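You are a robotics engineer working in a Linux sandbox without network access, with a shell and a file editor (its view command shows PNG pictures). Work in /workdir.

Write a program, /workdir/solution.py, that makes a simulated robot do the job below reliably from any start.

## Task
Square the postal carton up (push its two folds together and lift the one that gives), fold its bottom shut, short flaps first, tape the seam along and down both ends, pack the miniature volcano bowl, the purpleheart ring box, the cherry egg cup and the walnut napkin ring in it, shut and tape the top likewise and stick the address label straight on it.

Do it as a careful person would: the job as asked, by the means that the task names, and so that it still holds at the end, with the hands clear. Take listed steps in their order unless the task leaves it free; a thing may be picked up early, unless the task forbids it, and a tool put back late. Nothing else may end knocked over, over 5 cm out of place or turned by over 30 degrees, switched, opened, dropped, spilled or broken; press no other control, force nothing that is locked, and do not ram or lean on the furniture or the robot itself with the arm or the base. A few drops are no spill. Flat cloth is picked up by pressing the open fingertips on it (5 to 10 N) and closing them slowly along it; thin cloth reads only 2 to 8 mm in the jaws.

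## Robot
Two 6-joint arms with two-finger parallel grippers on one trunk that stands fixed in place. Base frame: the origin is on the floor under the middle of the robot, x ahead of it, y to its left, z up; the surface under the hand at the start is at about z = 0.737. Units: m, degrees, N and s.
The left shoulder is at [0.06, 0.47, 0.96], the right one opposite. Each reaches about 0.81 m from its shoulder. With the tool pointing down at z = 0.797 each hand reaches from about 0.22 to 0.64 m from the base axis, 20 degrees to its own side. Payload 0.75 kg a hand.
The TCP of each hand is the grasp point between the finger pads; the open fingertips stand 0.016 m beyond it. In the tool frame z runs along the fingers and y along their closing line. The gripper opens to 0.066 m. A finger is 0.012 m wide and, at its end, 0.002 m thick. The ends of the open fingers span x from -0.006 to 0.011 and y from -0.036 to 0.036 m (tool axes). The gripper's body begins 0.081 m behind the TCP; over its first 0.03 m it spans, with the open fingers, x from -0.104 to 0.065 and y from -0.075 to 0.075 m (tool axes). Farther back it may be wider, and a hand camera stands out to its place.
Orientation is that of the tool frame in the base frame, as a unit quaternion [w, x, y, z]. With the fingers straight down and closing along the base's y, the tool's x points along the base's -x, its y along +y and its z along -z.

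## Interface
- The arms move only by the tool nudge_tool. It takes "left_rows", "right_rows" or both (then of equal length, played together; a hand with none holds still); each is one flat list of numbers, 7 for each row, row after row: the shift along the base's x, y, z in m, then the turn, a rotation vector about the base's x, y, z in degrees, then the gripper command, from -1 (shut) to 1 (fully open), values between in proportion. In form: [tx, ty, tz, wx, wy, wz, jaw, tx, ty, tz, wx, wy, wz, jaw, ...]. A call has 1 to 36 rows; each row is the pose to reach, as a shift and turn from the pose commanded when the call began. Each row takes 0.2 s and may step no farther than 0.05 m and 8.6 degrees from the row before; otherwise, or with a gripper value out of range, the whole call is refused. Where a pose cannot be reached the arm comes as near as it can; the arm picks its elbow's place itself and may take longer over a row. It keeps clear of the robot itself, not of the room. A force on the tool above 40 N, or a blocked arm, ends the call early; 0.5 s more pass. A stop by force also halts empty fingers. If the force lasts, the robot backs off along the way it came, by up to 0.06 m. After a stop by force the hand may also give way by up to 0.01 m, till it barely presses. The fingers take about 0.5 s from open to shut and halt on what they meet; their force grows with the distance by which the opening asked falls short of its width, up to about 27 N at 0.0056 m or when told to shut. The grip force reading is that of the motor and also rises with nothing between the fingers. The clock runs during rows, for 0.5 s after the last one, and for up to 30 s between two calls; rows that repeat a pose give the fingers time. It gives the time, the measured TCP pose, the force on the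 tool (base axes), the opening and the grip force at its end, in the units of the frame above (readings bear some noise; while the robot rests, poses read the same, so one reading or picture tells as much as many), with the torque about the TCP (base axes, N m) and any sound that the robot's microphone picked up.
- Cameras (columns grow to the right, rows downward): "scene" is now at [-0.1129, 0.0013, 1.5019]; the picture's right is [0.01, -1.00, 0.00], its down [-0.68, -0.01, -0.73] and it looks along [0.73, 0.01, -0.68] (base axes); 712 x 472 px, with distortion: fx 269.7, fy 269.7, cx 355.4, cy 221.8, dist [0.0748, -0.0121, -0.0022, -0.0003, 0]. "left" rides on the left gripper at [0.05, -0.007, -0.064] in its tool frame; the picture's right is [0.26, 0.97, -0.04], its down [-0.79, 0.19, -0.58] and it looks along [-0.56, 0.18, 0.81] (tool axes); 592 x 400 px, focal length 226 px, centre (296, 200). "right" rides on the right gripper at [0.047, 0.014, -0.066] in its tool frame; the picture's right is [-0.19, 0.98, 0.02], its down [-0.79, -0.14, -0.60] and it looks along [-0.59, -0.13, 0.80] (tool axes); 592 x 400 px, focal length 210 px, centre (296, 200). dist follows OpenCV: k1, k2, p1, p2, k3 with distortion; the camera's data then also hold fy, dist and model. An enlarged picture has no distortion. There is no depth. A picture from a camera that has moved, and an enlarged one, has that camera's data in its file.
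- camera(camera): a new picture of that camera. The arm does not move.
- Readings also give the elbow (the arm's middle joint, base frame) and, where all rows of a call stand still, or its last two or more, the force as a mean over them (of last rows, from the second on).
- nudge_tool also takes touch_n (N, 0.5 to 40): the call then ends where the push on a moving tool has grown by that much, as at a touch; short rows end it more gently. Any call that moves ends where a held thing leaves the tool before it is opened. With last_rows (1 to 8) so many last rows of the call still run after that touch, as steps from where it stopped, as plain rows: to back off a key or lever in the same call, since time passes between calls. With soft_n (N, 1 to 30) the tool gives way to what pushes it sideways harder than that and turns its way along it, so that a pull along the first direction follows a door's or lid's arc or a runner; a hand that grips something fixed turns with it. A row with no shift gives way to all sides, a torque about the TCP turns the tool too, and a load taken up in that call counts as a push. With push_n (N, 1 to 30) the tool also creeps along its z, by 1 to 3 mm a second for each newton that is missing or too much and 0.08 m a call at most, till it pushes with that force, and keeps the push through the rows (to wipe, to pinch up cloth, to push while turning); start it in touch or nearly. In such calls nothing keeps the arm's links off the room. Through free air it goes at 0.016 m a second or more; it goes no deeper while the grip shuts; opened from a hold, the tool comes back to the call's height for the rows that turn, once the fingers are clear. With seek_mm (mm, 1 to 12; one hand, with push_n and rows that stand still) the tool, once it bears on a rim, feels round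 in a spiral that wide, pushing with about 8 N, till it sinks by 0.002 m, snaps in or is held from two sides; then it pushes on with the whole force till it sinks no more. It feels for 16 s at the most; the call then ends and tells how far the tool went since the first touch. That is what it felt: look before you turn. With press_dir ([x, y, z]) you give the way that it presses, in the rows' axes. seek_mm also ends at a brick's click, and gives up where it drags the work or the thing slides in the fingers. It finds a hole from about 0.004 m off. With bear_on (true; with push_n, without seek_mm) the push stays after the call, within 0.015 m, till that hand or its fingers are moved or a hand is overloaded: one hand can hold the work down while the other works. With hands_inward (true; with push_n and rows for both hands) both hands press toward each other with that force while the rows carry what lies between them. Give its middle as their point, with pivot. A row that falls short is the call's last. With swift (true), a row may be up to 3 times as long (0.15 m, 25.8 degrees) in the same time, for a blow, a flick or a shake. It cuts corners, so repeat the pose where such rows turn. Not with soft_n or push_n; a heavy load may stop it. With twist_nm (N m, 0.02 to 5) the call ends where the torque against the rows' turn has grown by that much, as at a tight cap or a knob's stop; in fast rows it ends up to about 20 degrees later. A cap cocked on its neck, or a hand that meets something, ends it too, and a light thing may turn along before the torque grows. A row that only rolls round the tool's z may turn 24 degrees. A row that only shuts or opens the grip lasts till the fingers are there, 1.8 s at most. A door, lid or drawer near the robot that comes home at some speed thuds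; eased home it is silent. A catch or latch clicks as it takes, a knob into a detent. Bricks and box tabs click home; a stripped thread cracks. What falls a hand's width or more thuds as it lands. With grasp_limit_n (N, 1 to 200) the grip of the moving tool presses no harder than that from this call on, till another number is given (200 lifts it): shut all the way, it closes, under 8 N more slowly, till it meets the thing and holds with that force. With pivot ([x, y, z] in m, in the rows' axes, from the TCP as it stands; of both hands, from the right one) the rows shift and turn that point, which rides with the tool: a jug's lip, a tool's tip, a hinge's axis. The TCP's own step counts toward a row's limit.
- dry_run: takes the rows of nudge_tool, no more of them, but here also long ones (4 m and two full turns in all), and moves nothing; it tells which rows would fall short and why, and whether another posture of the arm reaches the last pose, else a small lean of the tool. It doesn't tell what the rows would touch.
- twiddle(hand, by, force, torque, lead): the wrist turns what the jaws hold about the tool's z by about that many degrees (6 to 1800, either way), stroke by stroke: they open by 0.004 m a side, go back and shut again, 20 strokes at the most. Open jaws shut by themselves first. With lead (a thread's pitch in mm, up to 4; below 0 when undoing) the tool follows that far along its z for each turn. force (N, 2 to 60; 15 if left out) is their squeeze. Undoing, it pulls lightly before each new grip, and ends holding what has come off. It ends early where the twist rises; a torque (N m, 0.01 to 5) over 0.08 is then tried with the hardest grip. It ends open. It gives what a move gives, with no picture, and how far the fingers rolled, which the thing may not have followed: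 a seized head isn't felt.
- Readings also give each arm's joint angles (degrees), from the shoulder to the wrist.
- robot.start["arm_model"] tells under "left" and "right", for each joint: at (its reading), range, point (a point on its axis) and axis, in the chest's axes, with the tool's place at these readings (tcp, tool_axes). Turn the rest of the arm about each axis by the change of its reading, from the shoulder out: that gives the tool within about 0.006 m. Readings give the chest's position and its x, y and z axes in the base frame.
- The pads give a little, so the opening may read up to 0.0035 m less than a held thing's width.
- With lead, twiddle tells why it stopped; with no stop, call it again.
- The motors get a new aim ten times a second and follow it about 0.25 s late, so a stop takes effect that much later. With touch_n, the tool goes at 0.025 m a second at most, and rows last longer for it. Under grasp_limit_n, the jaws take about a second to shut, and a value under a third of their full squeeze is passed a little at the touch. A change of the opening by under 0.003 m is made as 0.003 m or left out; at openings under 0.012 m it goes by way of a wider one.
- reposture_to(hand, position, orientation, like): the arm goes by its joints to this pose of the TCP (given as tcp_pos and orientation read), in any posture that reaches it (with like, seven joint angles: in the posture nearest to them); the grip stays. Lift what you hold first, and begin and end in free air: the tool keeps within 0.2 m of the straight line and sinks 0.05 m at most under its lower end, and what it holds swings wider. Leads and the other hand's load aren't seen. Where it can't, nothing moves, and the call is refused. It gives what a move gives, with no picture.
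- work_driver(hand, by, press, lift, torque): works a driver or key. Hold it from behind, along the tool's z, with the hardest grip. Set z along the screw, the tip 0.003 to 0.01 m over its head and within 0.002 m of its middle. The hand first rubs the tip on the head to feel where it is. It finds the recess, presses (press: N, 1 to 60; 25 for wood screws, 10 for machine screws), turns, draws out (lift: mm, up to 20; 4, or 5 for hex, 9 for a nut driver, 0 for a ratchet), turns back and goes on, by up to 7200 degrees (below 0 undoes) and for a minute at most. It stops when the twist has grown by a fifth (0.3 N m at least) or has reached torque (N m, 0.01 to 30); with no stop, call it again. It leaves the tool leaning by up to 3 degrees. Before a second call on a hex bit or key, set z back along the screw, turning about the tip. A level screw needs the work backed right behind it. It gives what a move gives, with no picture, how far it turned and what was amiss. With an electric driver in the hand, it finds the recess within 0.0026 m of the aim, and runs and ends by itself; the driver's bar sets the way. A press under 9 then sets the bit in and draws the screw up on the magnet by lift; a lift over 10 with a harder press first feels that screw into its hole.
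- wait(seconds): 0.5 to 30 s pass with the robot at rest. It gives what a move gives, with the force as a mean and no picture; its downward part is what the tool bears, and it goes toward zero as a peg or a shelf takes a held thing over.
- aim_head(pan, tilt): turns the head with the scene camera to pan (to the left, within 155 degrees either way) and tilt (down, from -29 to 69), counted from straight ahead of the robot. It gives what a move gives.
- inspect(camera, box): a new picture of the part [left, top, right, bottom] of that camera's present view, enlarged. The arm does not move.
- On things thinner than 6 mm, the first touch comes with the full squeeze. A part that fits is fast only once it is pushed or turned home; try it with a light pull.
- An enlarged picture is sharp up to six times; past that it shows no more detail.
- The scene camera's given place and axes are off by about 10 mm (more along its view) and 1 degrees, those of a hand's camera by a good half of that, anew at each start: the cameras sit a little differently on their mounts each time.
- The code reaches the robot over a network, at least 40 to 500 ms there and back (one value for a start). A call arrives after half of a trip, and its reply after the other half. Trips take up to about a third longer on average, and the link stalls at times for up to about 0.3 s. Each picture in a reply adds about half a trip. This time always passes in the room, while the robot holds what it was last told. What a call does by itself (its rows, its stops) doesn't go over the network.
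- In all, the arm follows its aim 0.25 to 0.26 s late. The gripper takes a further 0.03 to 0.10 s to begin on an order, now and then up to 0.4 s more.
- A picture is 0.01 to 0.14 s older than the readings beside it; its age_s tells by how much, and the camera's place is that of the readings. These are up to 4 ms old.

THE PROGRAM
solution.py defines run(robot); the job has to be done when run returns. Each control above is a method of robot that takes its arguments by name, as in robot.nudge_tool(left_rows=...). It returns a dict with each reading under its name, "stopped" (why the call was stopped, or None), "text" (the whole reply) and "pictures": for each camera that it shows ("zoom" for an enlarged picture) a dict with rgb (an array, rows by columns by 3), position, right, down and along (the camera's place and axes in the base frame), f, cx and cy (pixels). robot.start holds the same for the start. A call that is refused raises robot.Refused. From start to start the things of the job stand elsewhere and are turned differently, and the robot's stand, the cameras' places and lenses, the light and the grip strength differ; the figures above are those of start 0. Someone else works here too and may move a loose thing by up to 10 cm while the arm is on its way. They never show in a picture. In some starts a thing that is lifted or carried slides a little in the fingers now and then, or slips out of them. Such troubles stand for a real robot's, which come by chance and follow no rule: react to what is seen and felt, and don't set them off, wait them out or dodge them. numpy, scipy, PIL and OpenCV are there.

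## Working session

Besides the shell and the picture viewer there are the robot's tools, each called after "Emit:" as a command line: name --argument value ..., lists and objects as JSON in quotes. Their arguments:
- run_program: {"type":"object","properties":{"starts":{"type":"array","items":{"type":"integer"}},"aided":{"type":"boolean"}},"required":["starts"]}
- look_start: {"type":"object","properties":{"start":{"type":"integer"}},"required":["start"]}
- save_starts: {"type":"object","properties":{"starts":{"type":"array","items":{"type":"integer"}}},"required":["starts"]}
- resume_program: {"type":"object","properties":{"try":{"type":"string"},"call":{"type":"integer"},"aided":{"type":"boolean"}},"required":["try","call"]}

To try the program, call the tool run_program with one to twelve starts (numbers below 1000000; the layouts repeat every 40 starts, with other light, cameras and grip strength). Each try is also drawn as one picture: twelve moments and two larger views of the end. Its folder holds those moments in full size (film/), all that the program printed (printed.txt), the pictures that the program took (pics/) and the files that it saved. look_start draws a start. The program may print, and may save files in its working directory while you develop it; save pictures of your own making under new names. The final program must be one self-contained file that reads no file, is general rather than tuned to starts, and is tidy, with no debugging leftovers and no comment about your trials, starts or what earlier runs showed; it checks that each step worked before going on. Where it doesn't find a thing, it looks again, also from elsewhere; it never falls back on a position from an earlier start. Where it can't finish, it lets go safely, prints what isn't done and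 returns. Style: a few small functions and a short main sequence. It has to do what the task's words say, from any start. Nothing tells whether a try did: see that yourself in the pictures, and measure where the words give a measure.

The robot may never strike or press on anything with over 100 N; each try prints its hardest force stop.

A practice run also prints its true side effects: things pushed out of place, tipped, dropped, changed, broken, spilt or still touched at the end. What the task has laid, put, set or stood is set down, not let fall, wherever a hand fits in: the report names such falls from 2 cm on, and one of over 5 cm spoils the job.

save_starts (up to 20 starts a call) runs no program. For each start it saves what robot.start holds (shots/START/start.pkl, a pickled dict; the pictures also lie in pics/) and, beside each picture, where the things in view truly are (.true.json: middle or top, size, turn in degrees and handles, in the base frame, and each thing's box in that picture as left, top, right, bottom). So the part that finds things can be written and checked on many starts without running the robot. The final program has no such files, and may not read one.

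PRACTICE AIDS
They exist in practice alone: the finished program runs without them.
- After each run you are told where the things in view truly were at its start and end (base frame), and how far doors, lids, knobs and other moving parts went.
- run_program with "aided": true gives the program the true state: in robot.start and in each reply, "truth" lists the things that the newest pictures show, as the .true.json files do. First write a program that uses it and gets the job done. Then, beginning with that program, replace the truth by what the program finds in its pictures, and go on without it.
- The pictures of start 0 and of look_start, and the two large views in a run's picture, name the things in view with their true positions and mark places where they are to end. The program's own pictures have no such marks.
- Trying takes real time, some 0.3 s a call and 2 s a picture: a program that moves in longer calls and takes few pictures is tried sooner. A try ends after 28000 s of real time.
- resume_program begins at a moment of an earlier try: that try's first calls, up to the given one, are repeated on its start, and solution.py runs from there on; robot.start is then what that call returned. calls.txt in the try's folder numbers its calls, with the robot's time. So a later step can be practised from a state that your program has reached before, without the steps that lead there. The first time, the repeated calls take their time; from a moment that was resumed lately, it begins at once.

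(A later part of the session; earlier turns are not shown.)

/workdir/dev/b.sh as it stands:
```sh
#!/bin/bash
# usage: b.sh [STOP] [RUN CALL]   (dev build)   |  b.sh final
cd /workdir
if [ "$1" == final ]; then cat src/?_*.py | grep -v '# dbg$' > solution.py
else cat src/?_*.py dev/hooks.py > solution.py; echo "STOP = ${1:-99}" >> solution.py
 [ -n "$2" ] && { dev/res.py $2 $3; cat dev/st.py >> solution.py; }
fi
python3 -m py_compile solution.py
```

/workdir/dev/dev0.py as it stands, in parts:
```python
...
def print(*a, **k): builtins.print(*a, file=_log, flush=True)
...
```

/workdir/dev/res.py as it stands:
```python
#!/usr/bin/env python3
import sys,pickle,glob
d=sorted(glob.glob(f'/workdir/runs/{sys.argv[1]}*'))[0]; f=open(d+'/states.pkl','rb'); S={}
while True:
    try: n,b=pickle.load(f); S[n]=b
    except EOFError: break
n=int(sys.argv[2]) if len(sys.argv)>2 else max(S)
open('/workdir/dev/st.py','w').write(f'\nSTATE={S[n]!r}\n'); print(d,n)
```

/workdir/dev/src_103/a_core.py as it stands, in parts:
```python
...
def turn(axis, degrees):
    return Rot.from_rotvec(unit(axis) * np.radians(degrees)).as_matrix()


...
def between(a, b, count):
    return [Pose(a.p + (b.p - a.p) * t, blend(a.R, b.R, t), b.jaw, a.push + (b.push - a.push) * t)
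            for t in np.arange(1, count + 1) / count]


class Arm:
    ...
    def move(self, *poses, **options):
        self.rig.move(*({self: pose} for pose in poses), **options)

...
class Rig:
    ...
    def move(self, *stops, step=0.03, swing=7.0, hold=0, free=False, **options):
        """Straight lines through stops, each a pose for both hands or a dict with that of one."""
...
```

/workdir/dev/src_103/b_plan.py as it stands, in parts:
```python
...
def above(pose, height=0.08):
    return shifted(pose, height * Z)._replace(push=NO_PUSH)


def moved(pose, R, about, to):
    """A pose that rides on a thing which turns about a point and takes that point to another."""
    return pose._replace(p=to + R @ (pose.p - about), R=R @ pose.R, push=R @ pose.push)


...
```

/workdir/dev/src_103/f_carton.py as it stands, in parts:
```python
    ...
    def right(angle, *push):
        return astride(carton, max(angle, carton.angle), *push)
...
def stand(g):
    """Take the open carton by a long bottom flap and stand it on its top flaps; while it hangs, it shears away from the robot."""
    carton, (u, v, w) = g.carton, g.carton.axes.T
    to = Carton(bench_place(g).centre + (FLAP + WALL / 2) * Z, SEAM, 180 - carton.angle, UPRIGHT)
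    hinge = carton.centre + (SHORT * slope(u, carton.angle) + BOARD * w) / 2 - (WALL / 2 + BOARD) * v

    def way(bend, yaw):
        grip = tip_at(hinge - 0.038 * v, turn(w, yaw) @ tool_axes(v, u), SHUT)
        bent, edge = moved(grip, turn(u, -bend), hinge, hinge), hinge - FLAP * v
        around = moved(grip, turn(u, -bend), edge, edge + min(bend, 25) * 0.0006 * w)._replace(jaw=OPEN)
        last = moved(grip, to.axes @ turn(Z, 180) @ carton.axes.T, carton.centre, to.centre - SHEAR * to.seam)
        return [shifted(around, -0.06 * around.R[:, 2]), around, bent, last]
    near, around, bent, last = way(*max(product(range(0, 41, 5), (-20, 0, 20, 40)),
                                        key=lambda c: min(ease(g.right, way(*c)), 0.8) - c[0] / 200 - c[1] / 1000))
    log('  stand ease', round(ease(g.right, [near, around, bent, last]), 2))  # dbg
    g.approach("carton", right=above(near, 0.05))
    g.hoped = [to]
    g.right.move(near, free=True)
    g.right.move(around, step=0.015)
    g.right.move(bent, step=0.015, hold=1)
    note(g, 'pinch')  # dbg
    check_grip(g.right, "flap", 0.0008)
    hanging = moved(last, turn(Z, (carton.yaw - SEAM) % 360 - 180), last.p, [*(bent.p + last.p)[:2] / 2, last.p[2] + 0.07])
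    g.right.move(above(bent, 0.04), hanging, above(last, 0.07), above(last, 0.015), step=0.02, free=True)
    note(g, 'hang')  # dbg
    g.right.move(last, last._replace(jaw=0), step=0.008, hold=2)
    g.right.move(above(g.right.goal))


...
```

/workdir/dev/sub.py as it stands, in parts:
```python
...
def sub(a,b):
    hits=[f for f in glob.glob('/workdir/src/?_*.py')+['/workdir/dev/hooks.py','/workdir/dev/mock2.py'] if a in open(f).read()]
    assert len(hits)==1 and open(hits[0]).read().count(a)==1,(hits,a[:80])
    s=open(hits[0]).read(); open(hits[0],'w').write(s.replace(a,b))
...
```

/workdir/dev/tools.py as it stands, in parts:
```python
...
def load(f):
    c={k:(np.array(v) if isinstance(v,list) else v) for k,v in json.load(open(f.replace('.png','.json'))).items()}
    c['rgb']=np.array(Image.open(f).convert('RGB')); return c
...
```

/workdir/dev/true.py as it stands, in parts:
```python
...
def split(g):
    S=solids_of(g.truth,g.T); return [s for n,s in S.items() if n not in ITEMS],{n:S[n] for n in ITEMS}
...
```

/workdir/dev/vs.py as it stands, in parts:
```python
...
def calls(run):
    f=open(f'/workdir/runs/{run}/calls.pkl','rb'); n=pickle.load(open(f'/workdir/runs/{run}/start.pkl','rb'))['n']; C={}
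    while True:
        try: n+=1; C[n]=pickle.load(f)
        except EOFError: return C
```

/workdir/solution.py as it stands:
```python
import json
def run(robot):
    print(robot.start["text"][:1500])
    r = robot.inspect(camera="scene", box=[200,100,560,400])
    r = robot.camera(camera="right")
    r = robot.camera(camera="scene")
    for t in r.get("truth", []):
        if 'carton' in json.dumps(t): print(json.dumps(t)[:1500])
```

```bash
cd /workdir && cat src/g_tape.py; cat dev/M.sh
```

```text
ROLLER, NOSE, GRIP, TAIL = np.array([[0.141, -0.05, 0.029], [0.153, -0.05, 0], [-0.05, -0.017, 0.023], [-0.12, -0.017, 0.024]])
SIDES = [Pose(up * Z, turn(Y, -pitch) @ turn(X, roll)) for roll, pitch, up in ((0, 0, 0), (180, 4, 0.056), (-90, 20, 0.05), (90, 7, 0.045))]
GUN = Tool(np.array([0.142, 0.036, 0.136]), np.array([0.085, -0.02, 0.085]), 4.4)
DROOP = turn((4, 1, 2.5), -4.8) @ turn(Y, -48) @ turn(X, 180)
HELD = Pose(GUN.tip - DROOP @ ROLLER, DROOP)


def on_gun(gun, droop, slip=0.0):
    """The right hand on the handle of the tape gun, which has its nose on the table and droops by an angle."""
    return Pose(gun.p + gun.R @ (NOSE + turn(Y, droop) @ (GRIP - slip * X - NOSE)), tool_axes(-Z, gun.R[:, 0]), SHUT)


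def wrist_within(arm, pose, sign):
    """The pose with the wrist rolled one way round, and short of its stop."""
    q = arm.angles(pose)
    if q is None:
        raise Failed("the tape gun is out of reach")
    sign = sign or np.sign(q[6])
    q[6] = sign * min(sign * q[6] % 360, 173)
    return pose._replace(R=arm.pose(q).R), sign


def gun_way(arm, gun, slip=0.0):
    """The hand lifts the handle, and the gun droops in the fingers until the handle rests against the hand."""
    sign = wrist_within(arm, on_gun(gun, 0), 0)[1]
    way = [wrist_within(arm, on_gun(gun, droop, slip), sign)[0] for droop in (0, 12, 24, 36, 48)]
    return way + [above(way[-1], 0.04), above(way[0], 0.3)]


def topple_gun(g, gun):
    """Push the gun, which stands on its edge, over onto its plate."""
    start, end = (tip_at(gun.p + gun.R @ (0.037, 0.009, z) + 0.03 * Z, tool_axes(slope(X, -75), -X), SHUT) for z in (0.09, 0))
    g.approach("tape gun", right=above(start, 0.1))
    g.right.move(start, end, above(end), step=0.01)


def turn_gun_over(g, gun):
    """Let the gun hang from the end of its handle, and lay it down the other way."""
    along, arm = unit(gun.R[:, 0] * (1, 1, 0)), g.right
    hands = [Pose(gun.p + gun.R @ TAIL, turn(Z, yaw) @ tool_axes(slope(along, pitch), along), SHUT) for pitch in (-90, -115, -65) for yaw in (0, 15)]
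    grip, hanging = max(([hand, shifted(hand, 0.14 * along + 0.32 * Z)] for hand in hands), key=partial(ease, arm))
    way = [Pose((0.56, -0.45, g.table) + turn(Y, angle) @ (TAIL - NOSE), tool_axes(slope(X, -90 + angle / 3), -X), SHUT) for angle in range(90, -1, -10)]
    g.approach("tape gun", right=above(grip, 0.1)._replace(jaw=OPEN))
    arm.move(grip._replace(jaw=OPEN), grip, step=0.012, hold=3, grasp_limit_n=10)
    check_grip(arm, "tape gun", 0.012)
    arm.move(hanging, step=0.015)
    note(g, 'hanging', 'tape gun')  # dbg
    arm.swing(above(way[0], 0.05))
    arm.move(*way, way[-1]._replace(jaw=OPEN), step=0.012, hold=3)
    arm.move(above(arm.goal), grasp_limit_n=200)


def recover_gun(g):
    """Find the gun that has slipped from the hand, on whichever side it lies, and get it onto its plate."""
    for _ in range(4):
        g.swing(*PARK)
        last = g.things["tape gun"]
        thing = g.see("tape gun", [last._replace(shape=partial(placed, rigid_shape("tape gun"), side), place=(*last.place[:2], yaw))
                                   for side in SIDES for yaw in (0, 180)])
        gun = moved(thing.shape.args[1], thing.pose.R, 0 * Z, thing.pose.p)
        log('  !! fallen gun', fmt(gun.p * 1000), fmt(gun.R[:, 2] * 100))  # dbg
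        if gun.R[2, 2] > 0.5:
            return gun
        (topple_gun if gun.R[2, 2] > -0.5 else turn_gun_over)(g, gun)
    raise Failed("the tape gun lies on the wrong side")


def take_gun(g):
    gun = recover_gun(g) if g.gun_out else g.see("tape gun").pose
    if norm(gun.p - g.gun_home.p) > 0.04 and not g.gun_out:
        g.gun_home = gun
    way, arm = gun_way(g.right, gun), g.right
    g.approach("tape gun", right=above(way[0], 0.15)._replace(jaw=OPEN))
    arm.move(above(way[0], 0.045)._replace(jaw=0.6), free=True)
    arm.move(way[0]._replace(jaw=0.6), way[0], step=0.012, hold=3, grasp_limit_n=10)
    check_grip(arm, "tape gun", 0.012)
    arm.tool, g.gun_out = GUN, True
    arm.move(*way[1:6], step=0.015, hold=5)
    arm.move(*way[5:], step=0.02, grasp_limit_n=200)
    g.swing(*PARK)


def put_gun(g):
    way, arm = gun_way(g.right, g.gun_home, 0.012)[::-1], g.right
    arm.move(PARK[1]._replace(jaw=SHUT))
    arm.swing(way[0])
    arm.move(*way[1:3], step=0.02)
    arm.tool = FINGERS
    arm.move(*way[3:], step=0.012, grasp_limit_n=10)
    arm.move(way[-1]._replace(jaw=0.6), hold=2, grasp_limit_n=200)
    arm.move(above(arm.goal, 0.15))
    g.gun_out = False
    note(g, 'gun back', 'tape gun')  # dbg


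def tidy_up(g):
    if g.gun_out:
        take_gun(g)
        put_gun(g)


def on_lid(box, along, across, force=0.0):
    """Both left fingers on the shut flaps, so far toward the robot and to the right."""
    return tip_at(box.lid - along * box.seam - across * box.left + 0.006 * Z, tool_axes(slope(-box.left, -30), -Z), 0.6, -force * Z)


def see_shut(g, flaps):
    match, thing = g.look_closely("carton", [as_thing(g.carton._replace(flaps=flaps), g.table)])
    seen(g, 'carton', thing, match)  # dbg
    return as_carton(thing)


def hold_flaps(g):
    """Lay the left fingers across both long flaps, at the near end of the seam."""
    on = partial(on_lid, g.carton, 0.065)
    g.left.swing(above(on(0.03), 0.085))
    g.left.move(above(on(0.03), 0.06), free=True)
    g.left.move(above(on(0.03), 0.035), on(0.014, 8), on(0.014, 12), step=0.008)
    box = see_shut(g, 4 * [88])
    if min(box.flaps[::2]) < 72:
        raise Failed("the long flaps did not stay down")
    g.hoped, g.carton = [box._replace(flaps=g.carton.flaps)], box._replace(flaps=LEVEL)


def hold_box(g):
    """Move the left fingers to the left flap, clear of the tape."""
    on = partial(on_lid, g.carton, 0.015, -0.056)
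    g.left.move(above(g.left.goal, 0.02), above(on(), 0.018), step=0.015, free=True)
    g.left.move(on(), on(13), step=0.008)


class Taping:
    """Steers the roller of the held gun by sight. Places are (toward the robot, right, up) from the middle of the lid."""

    def __init__(self, g):
        self.g, self.arm, self.held, self.error = g, g.right, HELD, np.zeros(6)
        self.match, self.error = self.find(g.look(corners(self.model(*self.error)), 0.05))
        note_gun(self, self.match, True)  # dbg
        if self.match < 0.15 or norm(self.error[3:]) > 20:
            raise Failed("the tape gun hangs askew")
        self.adopt()
        hold_flaps(g)
        self.box = g.carton

    def find(self, shot, hiders=()):
        return fit(shot, self.model, np.zeros(6), (0.003, 0.003, 0.003, 8, 8, 8), (16, 8, 4, 2, 1), hiders)

    def adopt(self):
        """Take the way in which the gun was last seen to sit in the hand as given."""
        gun, arm = self.gun(self.error), self.arm
        self.held, self.error, self.fix = Pose((gun.p - arm.p) @ arm.R, arm.R.T @ gun.R), np.zeros(6), np.zeros(3)
        arm.tool = GUN._replace(tip=self.held.p + self.held.R @ ROLLER)

    def gun(self, error):
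        """The gun's pose, if the hand is off by a shift and the gun has turned in it about its own axes."""
        R = self.arm.R @ Rot.from_rotvec(self.held.R @ np.radians(error[3:])).as_matrix()
        return Pose(self.arm.p + error[:3] + R @ self.held.p, R @ self.held.R)

    def model(self, *error):
        return placed(rigid_shape("tape gun"), self.gun(error))

    def sight(self):
        """Look where the box is, and at which place the roller."""
        g, box = self.g, as_thing(self.g.carton, self.g.table)
        shot, hiders = g.look(corners([*self.model(*self.error), *box.parts[::3]]), 0.025), [corners(box.parts)]
        found = [fit(shot, self.model, guess, (0.002, 0.002, 0.002, 5, 5, 2.5), hiders=hiders) for guess in (self.error, np.zeros(6))]
        match, self.error = best_of(found if best_of(found)[0] > 0.7 * self.match else [*found, self.find(shot, hiders)])
        x, y, yaw = fit(shot, lambda *place: box.model(*place, *box.place[3:]), box.place[:3], (0.004, 0.004, 2), hiders=self.model(*self.error))[1]
        g.carton, gun = g.carton._replace(centre=np.array([x, y, g.carton.centre[2]]), yaw=yaw), self.gun(self.error)
        note_gun(self, match, False)  # dbg
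        if match < 0.5 * self.match or norm(g.carton.centre - self.box.centre) > 0.02:
            raise Failed("the tape gun or the box gave way")
        return (gun.p + gun.R @ ROLLER - g.carton.lid) @ axes(-g.carton.seam)

    def pose(self, place, tilt, push=NO_PUSH):
        """The hand's pose for a place of the roller. The gun leans toward the robot by the tilt, as far as the arm allows."""
        B = axes(-self.g.carton.seam)
        R = B @ turn(Y, tilt) @ np.column_stack([-Z, -X, Y]) @ turn(Y, max(0, tilt - 10) / 15) @ self.held.R.T
        pose = Pose(self.g.carton.lid + B @ (place + self.fix) - R @ self.arm.tool.tip, R, SHUT, B @ push)
        return pose if 20 < tilt < 60 or ease(self.arm, [pose]) > 0.6 else self.pose(place, tilt + np.sign(40 - tilt), push)

    def go(self, *steps, step=0.006):
        self.arm.move(*(self.pose(*s) for s in steps), step=step)

    def correct(self, place, normal=NO_PUSH, gain=1.0):
        """Look how far the roller is from a place, and allow for that from now on.

        Along a normal it is the push that counts, and behind the box only the way to the side can be seen."""
        arm, miss = self.arm, (self.sight() - place) * (Y if max(place[::2]) < 0 else 1)
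        lag = (arm.p - arm.goal.p + (arm.R - arm.goal.R) @ arm.tool.tip) @ axes(-self.g.carton.seam)
        self.fix += gain * (normal * ((lag + miss) @ normal) - miss)
        log('miss', fmt(miss * 1000), 'lag', fmt(lag * 1000), 'fix', fmt(self.fix * 1000))  # dbg
        if np.abs(self.fix).max() > 0.07:
            raise Failed("the tape gun does not follow the seam")
        return miss

    def aim(self, place, tilt):
        """Take the roller to a place in free air."""
        for _ in range(3):
            if norm(self.error[3:]) > 9:
                log('  adopt', fmt(self.error[3:]))  # dbg
                self.adopt()
            self.go((place, tilt), step=0.015)
            if norm(self.correct(place, gain=0.8) / (2, 1, 2)) < 0.004:
                break

    def set_on(self, place, tilt, normal, drift):
        """Bring the roller up to the card, so far aside as it drifts when it is pressed on."""
        self.aim(place + 0.018 * normal, tilt)
        self.fix[1] -= drift
        self.go((place, tilt))

    def roll(self, start, end, tilt, normal, force, stride):
        """Press the roller on and roll it in strides. Where it strays or sticks it is set on anew, since dragging would twist the gun."""
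        places, way, k, drift = np.linspace(start, end, int(np.ceil(norm(end - start) / stride)) + 1), unit(end - start), 0, 0.0
        for _ in range(7):
            self.set_on(places[k] - (0.008 * way if k else 0), tilt, normal, drift)
            free, first = self.fix + drift * Y, k
            for k in range(first, len(places)):
                self.go((places[k], tilt, force * (0.2 * way - normal)))
                miss = self.correct(places[k], normal, 0.7)
                astray = abs(miss[1]) > 0.006 or miss @ way < -0.012
                if astray:
                    break
            self.arm.move(shifted(self.arm.goal, axes(-self.g.carton.seam) @ normal * 0.012)._replace(push=NO_PUSH), step=0.006)
            self.fix += normal * ((free - self.fix) @ normal) if not astray else free - self.fix
            if not astray:
                return
            k, drift = max(k - 1, 0), drift + np.clip(0.7 * miss[1], -0.004, 0.004) * (k == first)
        raise Failed("the tape gun does not follow the seam")


def tape(g):
    """Hold the long flaps down, roll tape up the far end, along the seam and down the near end, and cut it there."""
    def at(along, height):
        return np.array([along, 0.003 if along < 0 else 0.0015 if height > 0 else -0.0015, height])
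    take_gun(g)
    t, end = Taping(g), LONG / 2 + BOARD + 0.012
    t.go((at(-0.14, 0.03) + 0.14 * Y, 6), step=0.02)
    t.aim(at(-0.14, 0.025), 6)
    t.roll(at(-end, -0.048), at(-end, -0.006), 6, -X, 4.5, 0.021)
    t.go((at(-end - 0.015, 0.028), 6))
    t.roll(at(-0.095, 0.012), at(-0.01, 0.012), 6, Z, 6.5, 0.03)
    hold_box(g)
    t.roll(at(-0.02, 0.012), at(0.098, 0.012), 6, Z, 6.5, 0.03)
    t.go((at(0.1, 0.026), 15), (at(0.11, 0.03), 60), (at(end + 0.025, 0.026), 84), step=0.012)
    g.left.move(g.left.goal._replace(push=g.left.goal.push - 4 * g.carton.seam))
    t.roll(at(end, -0.014), at(end, -0.052), 84, X, 5, 0.022)
    t.go((at(end, -0.052), 59, -2 * X), (at(end, -0.052), 44, -2 * X), (at(end - 0.005, -0.052), 33, -2 * X))
    t.go((at(0.16, -0.05), 30), (at(0.16, 0.08), 30), step=0.015)
    g.left.move(g.left.goal._replace(push=-10 * Z), above(g.left.goal))
    put_gun(g)


def covered(shot, box, start, end, slack):
    """Whether a strip that is more orange than the card runs all the way between two places of the box, give or take some sideways."""
    line = box.lid + np.linspace(start, end, 12) @ [box.seam, Z]

    def orange(*offsets):
        return sample(shot.tone, shot.pixel(line[:, None] + np.outer(offsets, box.left))).mean(1) @ (0, 1, 1)
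    marks = max((orange(c - 0.014, c - 0.008, c + 0.008, c + 0.014) - orange(c - 0.045, c - 0.035, c + 0.035, c + 0.045)
                 for c in np.linspace(-slack, slack, 9)), key=np.mean)
    log('  covered', fmt(marks * 100))  # dbg
    return np.sort(marks)[1] > 0.15


def taped(g):
    """Look at the seam and the near end with the head, and at the far end with the right hand's camera."""
    box, end = see_shut(g, LEVEL), LONG / 2 + BOARD
    shot = g.look(corners(g.things["carton"].parts[::3]), 0.02)
    if not (covered(shot, box, (0.098, 0), (-0.098, 0), 0.005) & covered(shot, box, (-end, -0.008), (-end, -0.045), 0.005)):
        return False
    g.carton = box
    centre_box(g)
    box, side = g.carton, heading(g.carton.yaw - 35)
    g.right.swing(Pose(box.lid + end * box.seam + 0.055 * side + 0.04 * Z, tool_axes(slope(box.left, -78), side), OPEN))
    shot = g.look(box.lid + end * box.seam - 0.03 * Z, 0.09, "right")
    g.swing(*PARK)
    return covered(shot, box, (end, -0.018), (end, -0.036), 0.02)
#!/bin/bash
cd /workdir; echo ${@:-0 1 2 3 4 5 6 7 8 9 10 11 14 15 17 18 19 23 25 26 28} | tr ' ' '\n' | OMP_NUM_THREADS=1 xargs -P2 -I{} sh -c "python3 dev/mock2.py {} 2>&1 | grep -E '!!|ABORT|rror|FAIL|line ' | sed 's/^/{}/'"
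```

```bash
cd /workdir && cat dev/sub.py; for f in runs/*/log.txt; do awk -v f=$f '/^== /{s=$3} /left the tool/{print f, s}' $f; done | awk '{print $2}' | sort | uniq -c; echo; for f in runs/*/log.txt; do awk -v f=$f '/^== /{s=$3} /FAILED a thing slipped/{print f, s}' $f; done | tail -30; grep -l "stand #1" runs/*/log.txt
```

```text
import glob
def sub(a,b):
    hits=[f for f in glob.glob('/workdir/src/?_*.py')+['/workdir/dev/hooks.py','/workdir/dev/mock2.py'] if a in open(f).read()]
    assert len(hits)==1 and open(hits[0]).read().count(a)==1,(hits,a[:80])
    s=open(hits[0]).read(); open(hits[0],'w').write(s.replace(a,b))
def put(head,text):
    """replace the top-level or method definition that starts with head"""
    import re
    hits=[f for f in glob.glob('/workdir/src/?_*.py') if '\n'+head in open(f).read()]; assert len(hits)==1,(hits,head)
    s=open(hits[0]).read(); i=s.index('\n'+head)+1; ind=len(head)-len(head.lstrip())
    m=re.search(r'\n+(?= {0,%d}[^ \n])'%ind,s[i:]); j=i+m.start() if m else len(s.rstrip('\n'))
    open(hits[0],'w').write(s[:i]+text.strip('\n')+s[j:] if text else s[:i].rstrip('\n')+s[j:])
      5 
     26 fold_short_flaps
      5 pack_one
      1 square_up
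      4 tape

runs/087_start25/log.txt tape
runs/088_start6/log.txt pack_one
runs/088_start6/log.txt tape
runs/091_start18/log.txt pack_one
runs/092_start22/log.txt tape
runs/096_start47/log.txt square_up
runs/100_start44/log.txt tape
runs/101_start83/log.txt pack_one
runs/092_start56/log.txt
```

```bash
cd /workdir/dev && python3 - <<'E'
from sub import *
sub("""    hanging = moved(last, turn(Z, (carton.yaw - SEAM) % 360 - 180), last.p, [*(bent.p + last.p)[:2] / 2, last.p[2] + 0.07])
    g.right.move(above(bent, 0.04), hanging, above(last, 0.07), above(last, 0.015), step=0.02, free=True)
""","""    hanging = moved(last, turn(Z, (carton.yaw - SEAM) % 360 - 180), last.p, [*(bent.p + last.p)[:2] / 2, last.p[2] + 0.08])
    rolling = above(between(bent, hanging, 5)[1], 0.075)
    g.right.move(above(bent, 0.04), rolling, hanging, above(last, 0.07), above(last, 0.015), step=0.02, free=True)
""")
E
cat ../src/h_label.py; cat ../src/e_items.py
```

```text
NIP, BESIDE = 0.014, 0.032


def on_label(label, yaw, pitch, jaw, back=0.0):
    """The left fingers, one over the other, at the near edge of the label, or so far back from there."""
    along = label.R @ heading(yaw)
    return tip_at(label.p - (LABEL[0] / 2 - NIP) * label.R[:, 0] - back * along, tool_axes(slope(along, -pitch), np.cross(along, Z)), jaw)


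def label_place(box):
    return Pose(box.lid + BESIDE * box.left + 0.001 * Z, axes(box.seam))


def see_label(g, length=LABEL[0]):
    """The match and the pose of the label, of which so long a part, from its far edge on, lies on the lid."""
    box, place = g.carton, label_place(g.carton)
    guess = Thing(lambda: [block((LABEL[0] - length) / 2 * X, np.diag([length, *LABEL[1:]]))], place.p[2], (*place.p[:2], box.yaw), (0.008, 0.008, 5))
    shot = g.look(place.p, 0.1)
    shot.keep_white()
    match, found = fit(shot, guess.model, guess.place, guess.spread, (16, 8, 4, 2, 1))
    seen(g, 'label', guess._replace(place=found), match)  # dbg
    return match, guess._replace(place=found).pose


def take_label(g):
    """Pinch the label where it stands out from the feeder and peel it off; gives the angle at which the hand holds it."""
    label, solids = above(g.see("label feeder").pose, FEEDER), g.solids("label feeder")

    def mark(yaw):
        poses = on_label(label, yaw, 18, 0, 0.05), on_label(label, yaw, 18, 0)
        return min(0.8, ease(g.left, poses, solids), ease(g.left, [on_label(label_place(g.carton), yaw, 27, SHUT)])) - abs(yaw) / 100
    yaw = max(range(-25, 26, 5), key=mark)
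    log('  label yaw', yaw, round(mark(yaw), 2))  # dbg
    on = partial(on_label, label, yaw, 18)
    g.approach("label feeder", above(on(0, 0.05), 0.1))
    g.left.move(on(0, 0.05), on(0, 0.025), step=0.02, free=True)
    g.left.move(on(0), above(on(SHUT), 0.003), step=0.008, hold=3)
    note(g, 'pinch', 'label')  # dbg
    g.left.move(*(above(on(SHUT, 0.3 * up), up) for up in (0.01, 0.1)), step=0.006)
    note(g, 'lifted', 'label')  # dbg
    return yaw


def dab(g, label, along, force, up=0.0):
    return tip_at(label.p + along * label.R[:, 0] + up * Z, tool_axes(slope(g.carton.seam, -75), -g.carton.seam), 0.2, -force * Z)


def lay_label(g):
    """Lay the label beside the seam, set it straight by sight, and pin it with the right hand while the left lets go."""
    yaw, place = take_label(g), label_place(g.carton)
    on = partial(on_label, place, yaw)
    g.left.move(above(on(18, SHUT), 0.1), step=0.02, free=True)
    g.left.move(above(on(18, SHUT), 0.04), above(on(22, SHUT), 0.02), step=0.006)
    for _ in range(4):
        match, label = see_label(g, 0.06)
        if match < 0.2:
            raise Failed("the label is not in the hand")
        if norm(label.p - place.p) < 0.004 and norm(rotvec(label.R @ place.R.T)) < 1.5:
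            break
        on = partial(on_label, moved(on.args[0], place.R @ label.R.T, label.p, place.p), yaw)
        g.left.move(above(on(22, SHUT), 0.035), above(on(22, SHUT), 0.02), step=0.004)
    g.left.move(above(on(27, SHUT), 0.009), step=0.004)
    g.right.swing(dab(g, label, 0.04, 0, 0.1))
    g.right.move(dab(g, label, 0.04, 0, 0.02), free=True)
    g.right.move(dab(g, label, 0.04, 0), dab(g, label, 0.04, 7), step=0.006)
    note(g, 'pinned', 'label')  # dbg
    g.left.move(g.left.goal._replace(jaw=-0.8), hold=2)
    g.left.move(above(on(27, -0.8, 0.04), 0.011), step=0.004)
    g.left.move(above(shifted(on(27, -0.8, 0.06), 0.14 * g.carton.left)))
    g.right.move(above(g.right.goal))


def press_label(g):
    """Dab the label on all along; wiping would drag the box."""
    on = partial(dab, g, see_label(g)[1])
    g.right.swing(on(0.049, 0, 0.08))
    for along in np.linspace(0.049, -0.049, 7):
        g.right.move(on(along, 0, 0.012), free=True)
        g.right.move(on(along, 0), *3 * [on(along, 7)], on(along, 0, 0.012), step=0.006)
    g.right.move(above(g.right.goal))
    g.pressed = True


def labelled(g):
    match, label = see_label(g)
    return g.pressed and match > 0.3 and abs(label.R[:, 0] @ g.carton.left) < 0.09


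SLOTS = {BOWL: (-0.047, 0.032), CASE: (0.018, 0.034), CUP: (-0.01, -0.024), RING: (0.05, -0.034)}
PACKING_LEAN, PACKING_YAW, PADS = -24, 65, np.array([0.003, 0, -0.009])


def grips(item, lean, height=0.42):
    """Poses in which the middles of the open pads stand on either side of an item."""
    yaws = range(0, 360, 15) if item.half[0] < 0.002 else (-15, 0, 15, 165, 180, 195)
    point = item.centre + (item.top - item.centre[2] - 0.008) * height * Z
    hands = [turn(Z, bearing(item.along) + yaw) @ turn(Y, lean) @ DOWN for yaw in yaws]
    return [tip_at(point - R @ PADS * (1, 1, 0), R, OPEN) for R in hands]


def check_grip(arm, name, width):
    if arm.gap < width:
        raise Failed(f"the {name} is not in the hand")


def pick(g, arm, name, grip):
    arm.swing(above(grip))
    g.approach(name, **{arm.side: above(grip, 0.042)})
    arm.move(grip, step=0.012)
    if arm.force[2] > 12:
        arm.move(above(grip))
        raise Failed(f"the fingers came down on the {name}")
    arm.move(grip._replace(jaw=SHUT), hold=3, grasp_limit_n=15)
    note(g, 'grip', name)  # dbg
    check_grip(arm, name, 0.025)
    arm.move(above(arm.goal), step=0.018)
    check_grip(arm, name, 0.025)


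def put(arm, name, pose, height):
    """Set an item down, open the fingers just clear of it and go up."""
    arm.swing(above(pose, height)._replace(jaw=SHUT))
    arm.move(above(pose, 0.4 * height)._replace(jaw=SHUT), step=0.02, free=True)
    arm.move(pose._replace(jaw=SHUT), step=0.01)
    note(arm.rig, 'put', name)  # dbg
    check_grip(arm, name, 0.025)
    arm.move(pose._replace(jaw=min(OPEN, (arm.gap + 0.012) / 0.033 - 1)), hold=3, grasp_limit_n=200)
    arm.move(above(arm.goal, height), step=0.018)


def free_spots(g, thing, solids):
    """Spots on the table, each with a mark that is 0 if it looks bare but for a thing and has room around it, and less otherwise."""
    spots = np.array(list(product(np.arange(0.28, 0.52, 0.01), np.arange(-0.04, 0.35, 0.01), [g.table])))
    shot, disc = g.look(spots, 0.05), np.array([r * heading(a) for r in (0.012, 0.024) for a in range(0, 360, 15)])
    shot.blank(thing.parts)
    spots = spots[spots[:, 0] > np.polyval(g.edge, spots[:, 1]) + 0.045]
    edges = sample(norm(cv2.GaussianBlur(shot.edges, (0, 0), 4), axis=-1), shot.pixel(spots[:, None] + disc)).max(1)
    room = np.min([distance(spots, solid._replace(top=9)) for solid in solids], 0)
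    return zip(np.minimum(0, (room - 0.045) / 0.02) + np.minimum(0, 0.15 - edges) * 3, spots)


def shift_item(g, name, worth, better=lambda item: True):
    """Take an item to the better spot that is worth most, if there is one, turned as the right hand needs it for packing."""
    thing, solids = g.things[name], g.solids(name)
    item = thing.solid
    places = [(mark, item._replace(centre=spot, along=heading(PACKING_YAW))) for mark, spot in free_spots(g, thing, solids) if mark > -0.8]
    spots = sorted((mark + worth(there), *there.centre) for mark, there in places if better(there))[-12:]
    if not spots:
        log('  !! no better spot', name)  # dbg
        return

    def room(arm, pose):
        return min(ease(arm, [pose, above(pose)], solids), 0.7) - pose.R[2, 2] / 2

    def ways(arm, lean):
        first, grip = best_of((room(arm, grip) - higher, grip) for higher, more in product((0, 0.25), (-5, 0, 5))
                              for grip in grips(item, lean + more, 0.42 + higher))
        for (mark, *spot), yaw in product(spots, range(-120, 121, 20)):
            place, askew = moved(grip, turn(Z, yaw), item.centre, np.array(spot)), abs(item.along @ heading(PACKING_YAW + 90 - yaw))
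            yield first + room(arm, place) + mark - abs(yaw) / 1500 - 80 * item.half[0] * askew, (arm, grip, place, spot, yaw)
    arm, grip, place, spot, yaw = best_of(way for arm in g.arms for lean in range(-60, 46, 15) for way in ways(arm, lean))[1]
    log('  shift', name, arm.side, fmt(item.centre * 1000), '->', fmt(np.array(spot) * 1000), yaw, fmt([s[0] * 100 for s in spots]), 'ease', fmt([100 * ease(arm, [p, above(p)], solids) for p in (grip, place)]), f'{grip.R[2, 2]:.2f}')  # dbg
    if room(arm, grip) < -0.3:
        raise Failed(f"the {name} is out of reach")
    pick(g, arm, name, grip)
    put(arm, name, place, 0.08)
    g.things[name] = thing._replace(place=(*spot[:2], thing.place[2] + yaw, *thing.place[3:]))
    g.swing(*PARK)
    g.see(name)


def packing_grip(g, item, solids):
    """How easily the right hand takes an item, leaning as it must in the box, and its grip for that."""
    def mark(pose):
        easy = min(ease(g.right, [pose, above(pose)], solids), 0.8)
        return easy - abs(g.right.angles(pose)[6]) / 1000 if easy > 0 else easy
    return best_of((mark(pose), pose) for pose in grips(item, PACKING_LEAN))


def box_walls(box):
    """The walls and the flaps of the upright box, as blocks."""
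    sides = zip((box.left, box.seam, -box.left, -box.seam), box.flaps, 2 * ((SHORT, LONG), (LONG, SHORT)))
    points = [(box.lid + (span + BOARD) / 2 * out + r * slope(out, 90 + fold), out, length)
              for out, fold, (span, length) in sides for r in np.linspace(0, FLAP, 4)]
    return [Solid(point, out, (0, length / 2), BOARD / 2, point[2] + BOARD) for point, out, length in points]


def put_in(g, name, grip):
    """Lower an item to its own place on the floor of the box. The tall ones stand where the short flaps do not sweep."""
    box, walls = g.carton, box_walls(g.carton)
    spots = {other: [*box.centre[:2], g.table] + axes(box.seam) @ (*slot, 2 * BOARD + 0.002) for other, slot in SLOTS.items()}
    packed = [bounds(placed(rigid_shape(other), Pose(spots[other], LYING)), 0) for other in ITEMS if other not in g.things]

    def room(pose):
        return min(0.012, margin(g.right.angles(pose)) / 500, *(clearance(above(pose, z), walls) for z in (0, 0.03, 0.06, 0.1)))
    place = max((moved(grip._replace(jaw=0.7), turn(Z, box.yaw + np.copysign(yaw, SLOTS[name][1])) @ turn(Y, PACKING_LEAN) @ DOWN @ grip.R.T,
                       g.things[name].solid.centre, spots[name]) for yaw in range(33, 148, 3)),
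                key=lambda pose: room(pose) + 0.4 * min(0.004, clearance(pose, packed)))
    log('  in', name, round(1000 * room(place)), round(1000 * clearance(place, packed)), round(bearing(-place.R[:, 0]) - box.yaw))  # dbg
    pick(g, g.right, name, grip)
    try:
        put(g.right, name, place, 0.195)
    finally:
        if np.all(np.abs((g.right.tip - box.centre) @ axes(box.seam))[:2] < (LONG / 2, SHORT / 2)):
            del g.things[name]


def unpacked(g):
    return [name for name in ITEMS if name in g.things]


def pack_one(g):
    """Pack an item that the right hand can take; if there is none, bring one within its reach."""
    items = {name: g.see(name).solid for name in unpacked(g)}
    options = {name: packing_grip(g, item, g.solids(name)) for name, item in items.items()}
    name = max(items, key=lambda name: options[name][0])
    log('  pack', name, fmt([100 * o[0] for o in options.values()]))  # dbg
    if options[name][0] > 0.2 - 0.1 * g.attempt:
        return put_in(g, name, options[name][1])
    name = max(items, key=lambda name: max(ease(g.left, [grip], g.solids(name)) for grip in grips(items[name], 0)) / 10
               - norm(items[name].centre[:2] - (0.3, 0.12)))
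    solids = g.solids(name)
    shift_item(g, name, lambda item: packing_grip(g, item._replace(half=(0.003, 0)), solids)[0] - item.centre[0])
```

```bash
cd /workdir; python3 - <<'E'
import json,glob
f=sorted(glob.glob('shots/0/pics/*scene*.true.json')+glob.glob('shots/0/*scene*.true.json'))
print(f)
d=json.load(open(f[0]))
T=d['things'] if isinstance(d,dict) else d
for t in T:
    if 'label' in t['name'] or 'goal' in t['name']: print(json.dumps(t)[:300])
if isinstance(d,dict): print([ (k, str(v)[:200]) for k,v in d.items() if k!='things'])
E
ls pics | head -50
```

```text
['shots/0/pics/000_scene.true.json']
{"name": "address label", "centre": [0.606, 0.053, 0.812], "size": [0.076, 0.114, 0.0], "yaw": -82.0, "tilt": 0, "foot_top_z": [0.812, 0.813], "box": [333, 215, 356, 238]}
[('time_s', '0.0')]
lay.png
m.png
m2.png
```

```bash
cd /workdir; grep -h -o "'name': '[^']*goal[^']*'" -r /dev/null; python3 - <<'E'
import pickle,glob
names=set()
f=open('runs/100_start68/calls.pkl','rb')
last={}
while True:
    try: n,kw,r=pickle.load(f)
    except EOFError: break
    tr=r.get('truth') or []
    for t in (tr['things'] if isinstance(tr,dict) else tr):
        if 'goal' in t['name'] or 'label' in t['name']: last[t['name']]=t
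for k,v in last.items(): print(v)
E
```

```text
{'name': 'address label', 'centre': [0.419, -0.077, 0.845], 'size': [0.076, 0.114, 0.0], 'yaw': -108.0, 'tilt': 0, 'foot_top_z': [0.845, 0.845], 'n': 795}
{'name': 'label feeder', 'centre': [0.586, 0.229, 0.778], 'size': [0.12, 0.118, 0.075], 'yaw': -113.0, 'tilt': 0, 'foot_top_z': [0.74, 0.815], 'n': 771}
```

```bash
cd /workdir; cat > dev/lab.py <<'E'
# lab.py RUNPREFIX... : true label place on the lid (dev runs)
import pickle,glob,sys,numpy as np
for d in sorted(x for a in sys.argv[1:] for x in glob.glob(f'/workdir/runs/{a}*')):
    try: f=open(d+'/calls.pkl','rb')
    except OSError: continue
    last={}
    while True:
        try: n,kw,r=pickle.load(f)
        except Exception: break
        tr=r.get('truth') or []
        for t in (tr['things'] if isinstance(tr,dict) else tr): last[t['name']]=t
    L=last.get('address label')
    if not L or L['centre'][2]<last['postal carton']['centre'][2]+.04 or last['postal carton']['tilt']<80: continue
    c=(np.array(last['postal carton']['centre'])+last['postal carton back wall']['centre'])/2; yaw=(last['postal carton']['yaw']+90)%180-90
    a=np.radians(yaw); e=np.array(L['centre'])-c
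    if np.hypot(*e[:2])>.1: continue
    print(d.split('/')[-1], 'along %.0f left %.0f turn %.0f'%(1000*(e[0]*np.cos(a)+e[1]*np.sin(a)),1000*(-e[0]*np.sin(a)+e[1]*np.cos(a)),(L['yaw']-yaw)%180-90), 'tilt',L['tilt'])
E
python3 dev/lab.py 091 092 100 101
```

```text
091_start17 along -1 left 30 turn 1 tilt 0
091_start18 along 2 left 34 turn 2 tilt 0
091_start19 along -0 left 29 turn 2 tilt 0
091_start20 along 1 left 30 turn 1 tilt 0
091_start40 along 0 left 29 turn 1 tilt 0
091_start43 along -1 left 28 turn 1 tilt 0
091_start45 along 1 left 29 turn 2 tilt 0
091_start49 along 4 left 30 turn -1 tilt 0
091_start53 along 2 left 29 turn 1 tilt 0
091_start54 along -0 left 31 turn -1 tilt 0
092_start21 along 0 left 28 turn 0 tilt 0
092_start23 along 1 left 31 turn -1 tilt 0
092_start24 along 5 left 31 turn 0 tilt 0
092_start27 along 3 left 35 turn 0 tilt 0
092_start29 along -2 left 25 turn 1 tilt 0
092_start41 along 2 left 33 turn 0 tilt 0
092_start56 along -0 left 27 turn 2 tilt 0
092_start66 along 1 left 30 turn 1 tilt 0
092_start68 along 1 left 33 turn 0 tilt 0
100_start42 along 2 left 30 turn 1 tilt 0
100_start44 along 1 left 33 turn 1 tilt 0
100_start46 along 1 left 30 turn 1 tilt 0
100_start47 along -1 left 29 turn 1 tilt 0
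100_start48 along 2 left 30 turn 0 tilt 0
100_start50 along -0 left 31 turn 0 tilt 0
100_start51 along -1 left 31 turn 0 tilt 0
100_start52 along 3 left 31 turn 0 tilt 0
100_start62 along -0 left 32 turn 0 tilt 0
100_start68 along 1 left 32 turn -1 tilt 0
100_start95 along 1 left 30 turn -1 tilt 0
101_start101 along 1 left 33 turn 1 tilt 0
101_start105 along 1 left 30 turn 0 tilt 0
101_start106 along 2 left 32 turn 2 tilt 0
101_start133 along 20 left 30 turn 0 tilt 0
101_start81 along 2 left 32 turn 1 tilt 0
101_start83 along 2 left 29 turn 3 tilt 0
101_start85 along -3 left 30 turn 0 tilt 0
101_start89 along 2 left 30 turn 0 tilt 0
101_start94 along 2 left 31 turn 0 tilt 0
101_start96 along 2 left 30 turn 2 tilt 0
```

```bash
cd /workdir/dev && python3 - <<'E'
from sub import *
sub("NIP, BESIDE = 0.014, 0.032","NIP, BESIDE = 0.014, 0.03")
E
cd .. && ls shots | tr '\n' ' '; dev/b.sh 2 && time timeout 560 dev/M.sh
```

```text
0 1 10 11 12 13 14 15 16 17 18 19 2 20 21 22 23 24 25 26 27 28 29 3 4 5 6 7 8 9 10  !! near right carton 3 pack_one:925/put_in:906/pick:814
15  !! near left label feeder -3 tip_over:1246/carry_box:1214
15  !! near left screw rack 0 tip_over:1246/carry_box:1216
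15  !! near left screw rack 4 pack_one:929/shift_item:871/pick:815
26  !! near left label feeder 4 3/make_room:1084/shift_item:871/pick:814
26  !! near left label feeder -5 3/make_room:1084/shift_item:871/pick:815
28  !! near left label feeder -1 pack_one:929/shift_item:871/pick:815
28  !! near left label feeder -1 pack_one:929/shift_item:871/pick:819
28  !! near left label feeder -1 pack_one:929/shift_item:871/pick:822
real	5m4.580s
user	9m39.123s
sys	0m1.751s
```

```bash
cd /workdir && dev/b.sh && tail -2 solution.py; ls runs | grep -E "^(09[1-9]|10[0-3])_" | sed 's/.*start//' | awk '{c[$1%40]++} END{for(i=0;i<40;i++) printf "%d:%d ", i, c[i]}'
```

```text
        log('ABORT', traceback.format_exc()[-350:]); let_go(g)
STOP = 99
0:1 1:6 2:1 3:4 4:1 5:2 6:2 7:2 8:1 9:3 10:2 11:7 12:1 13:5 14:3 15:3 16:5 17:1 18:1 19:1 20:3 21:5 22:4 23:3 24:1 25:1 26:3 27:1 28:2 29:4 30:1 31:1 32:1 33:1 34:1 35:1 36:1 37:1 38:1 39:1 
```

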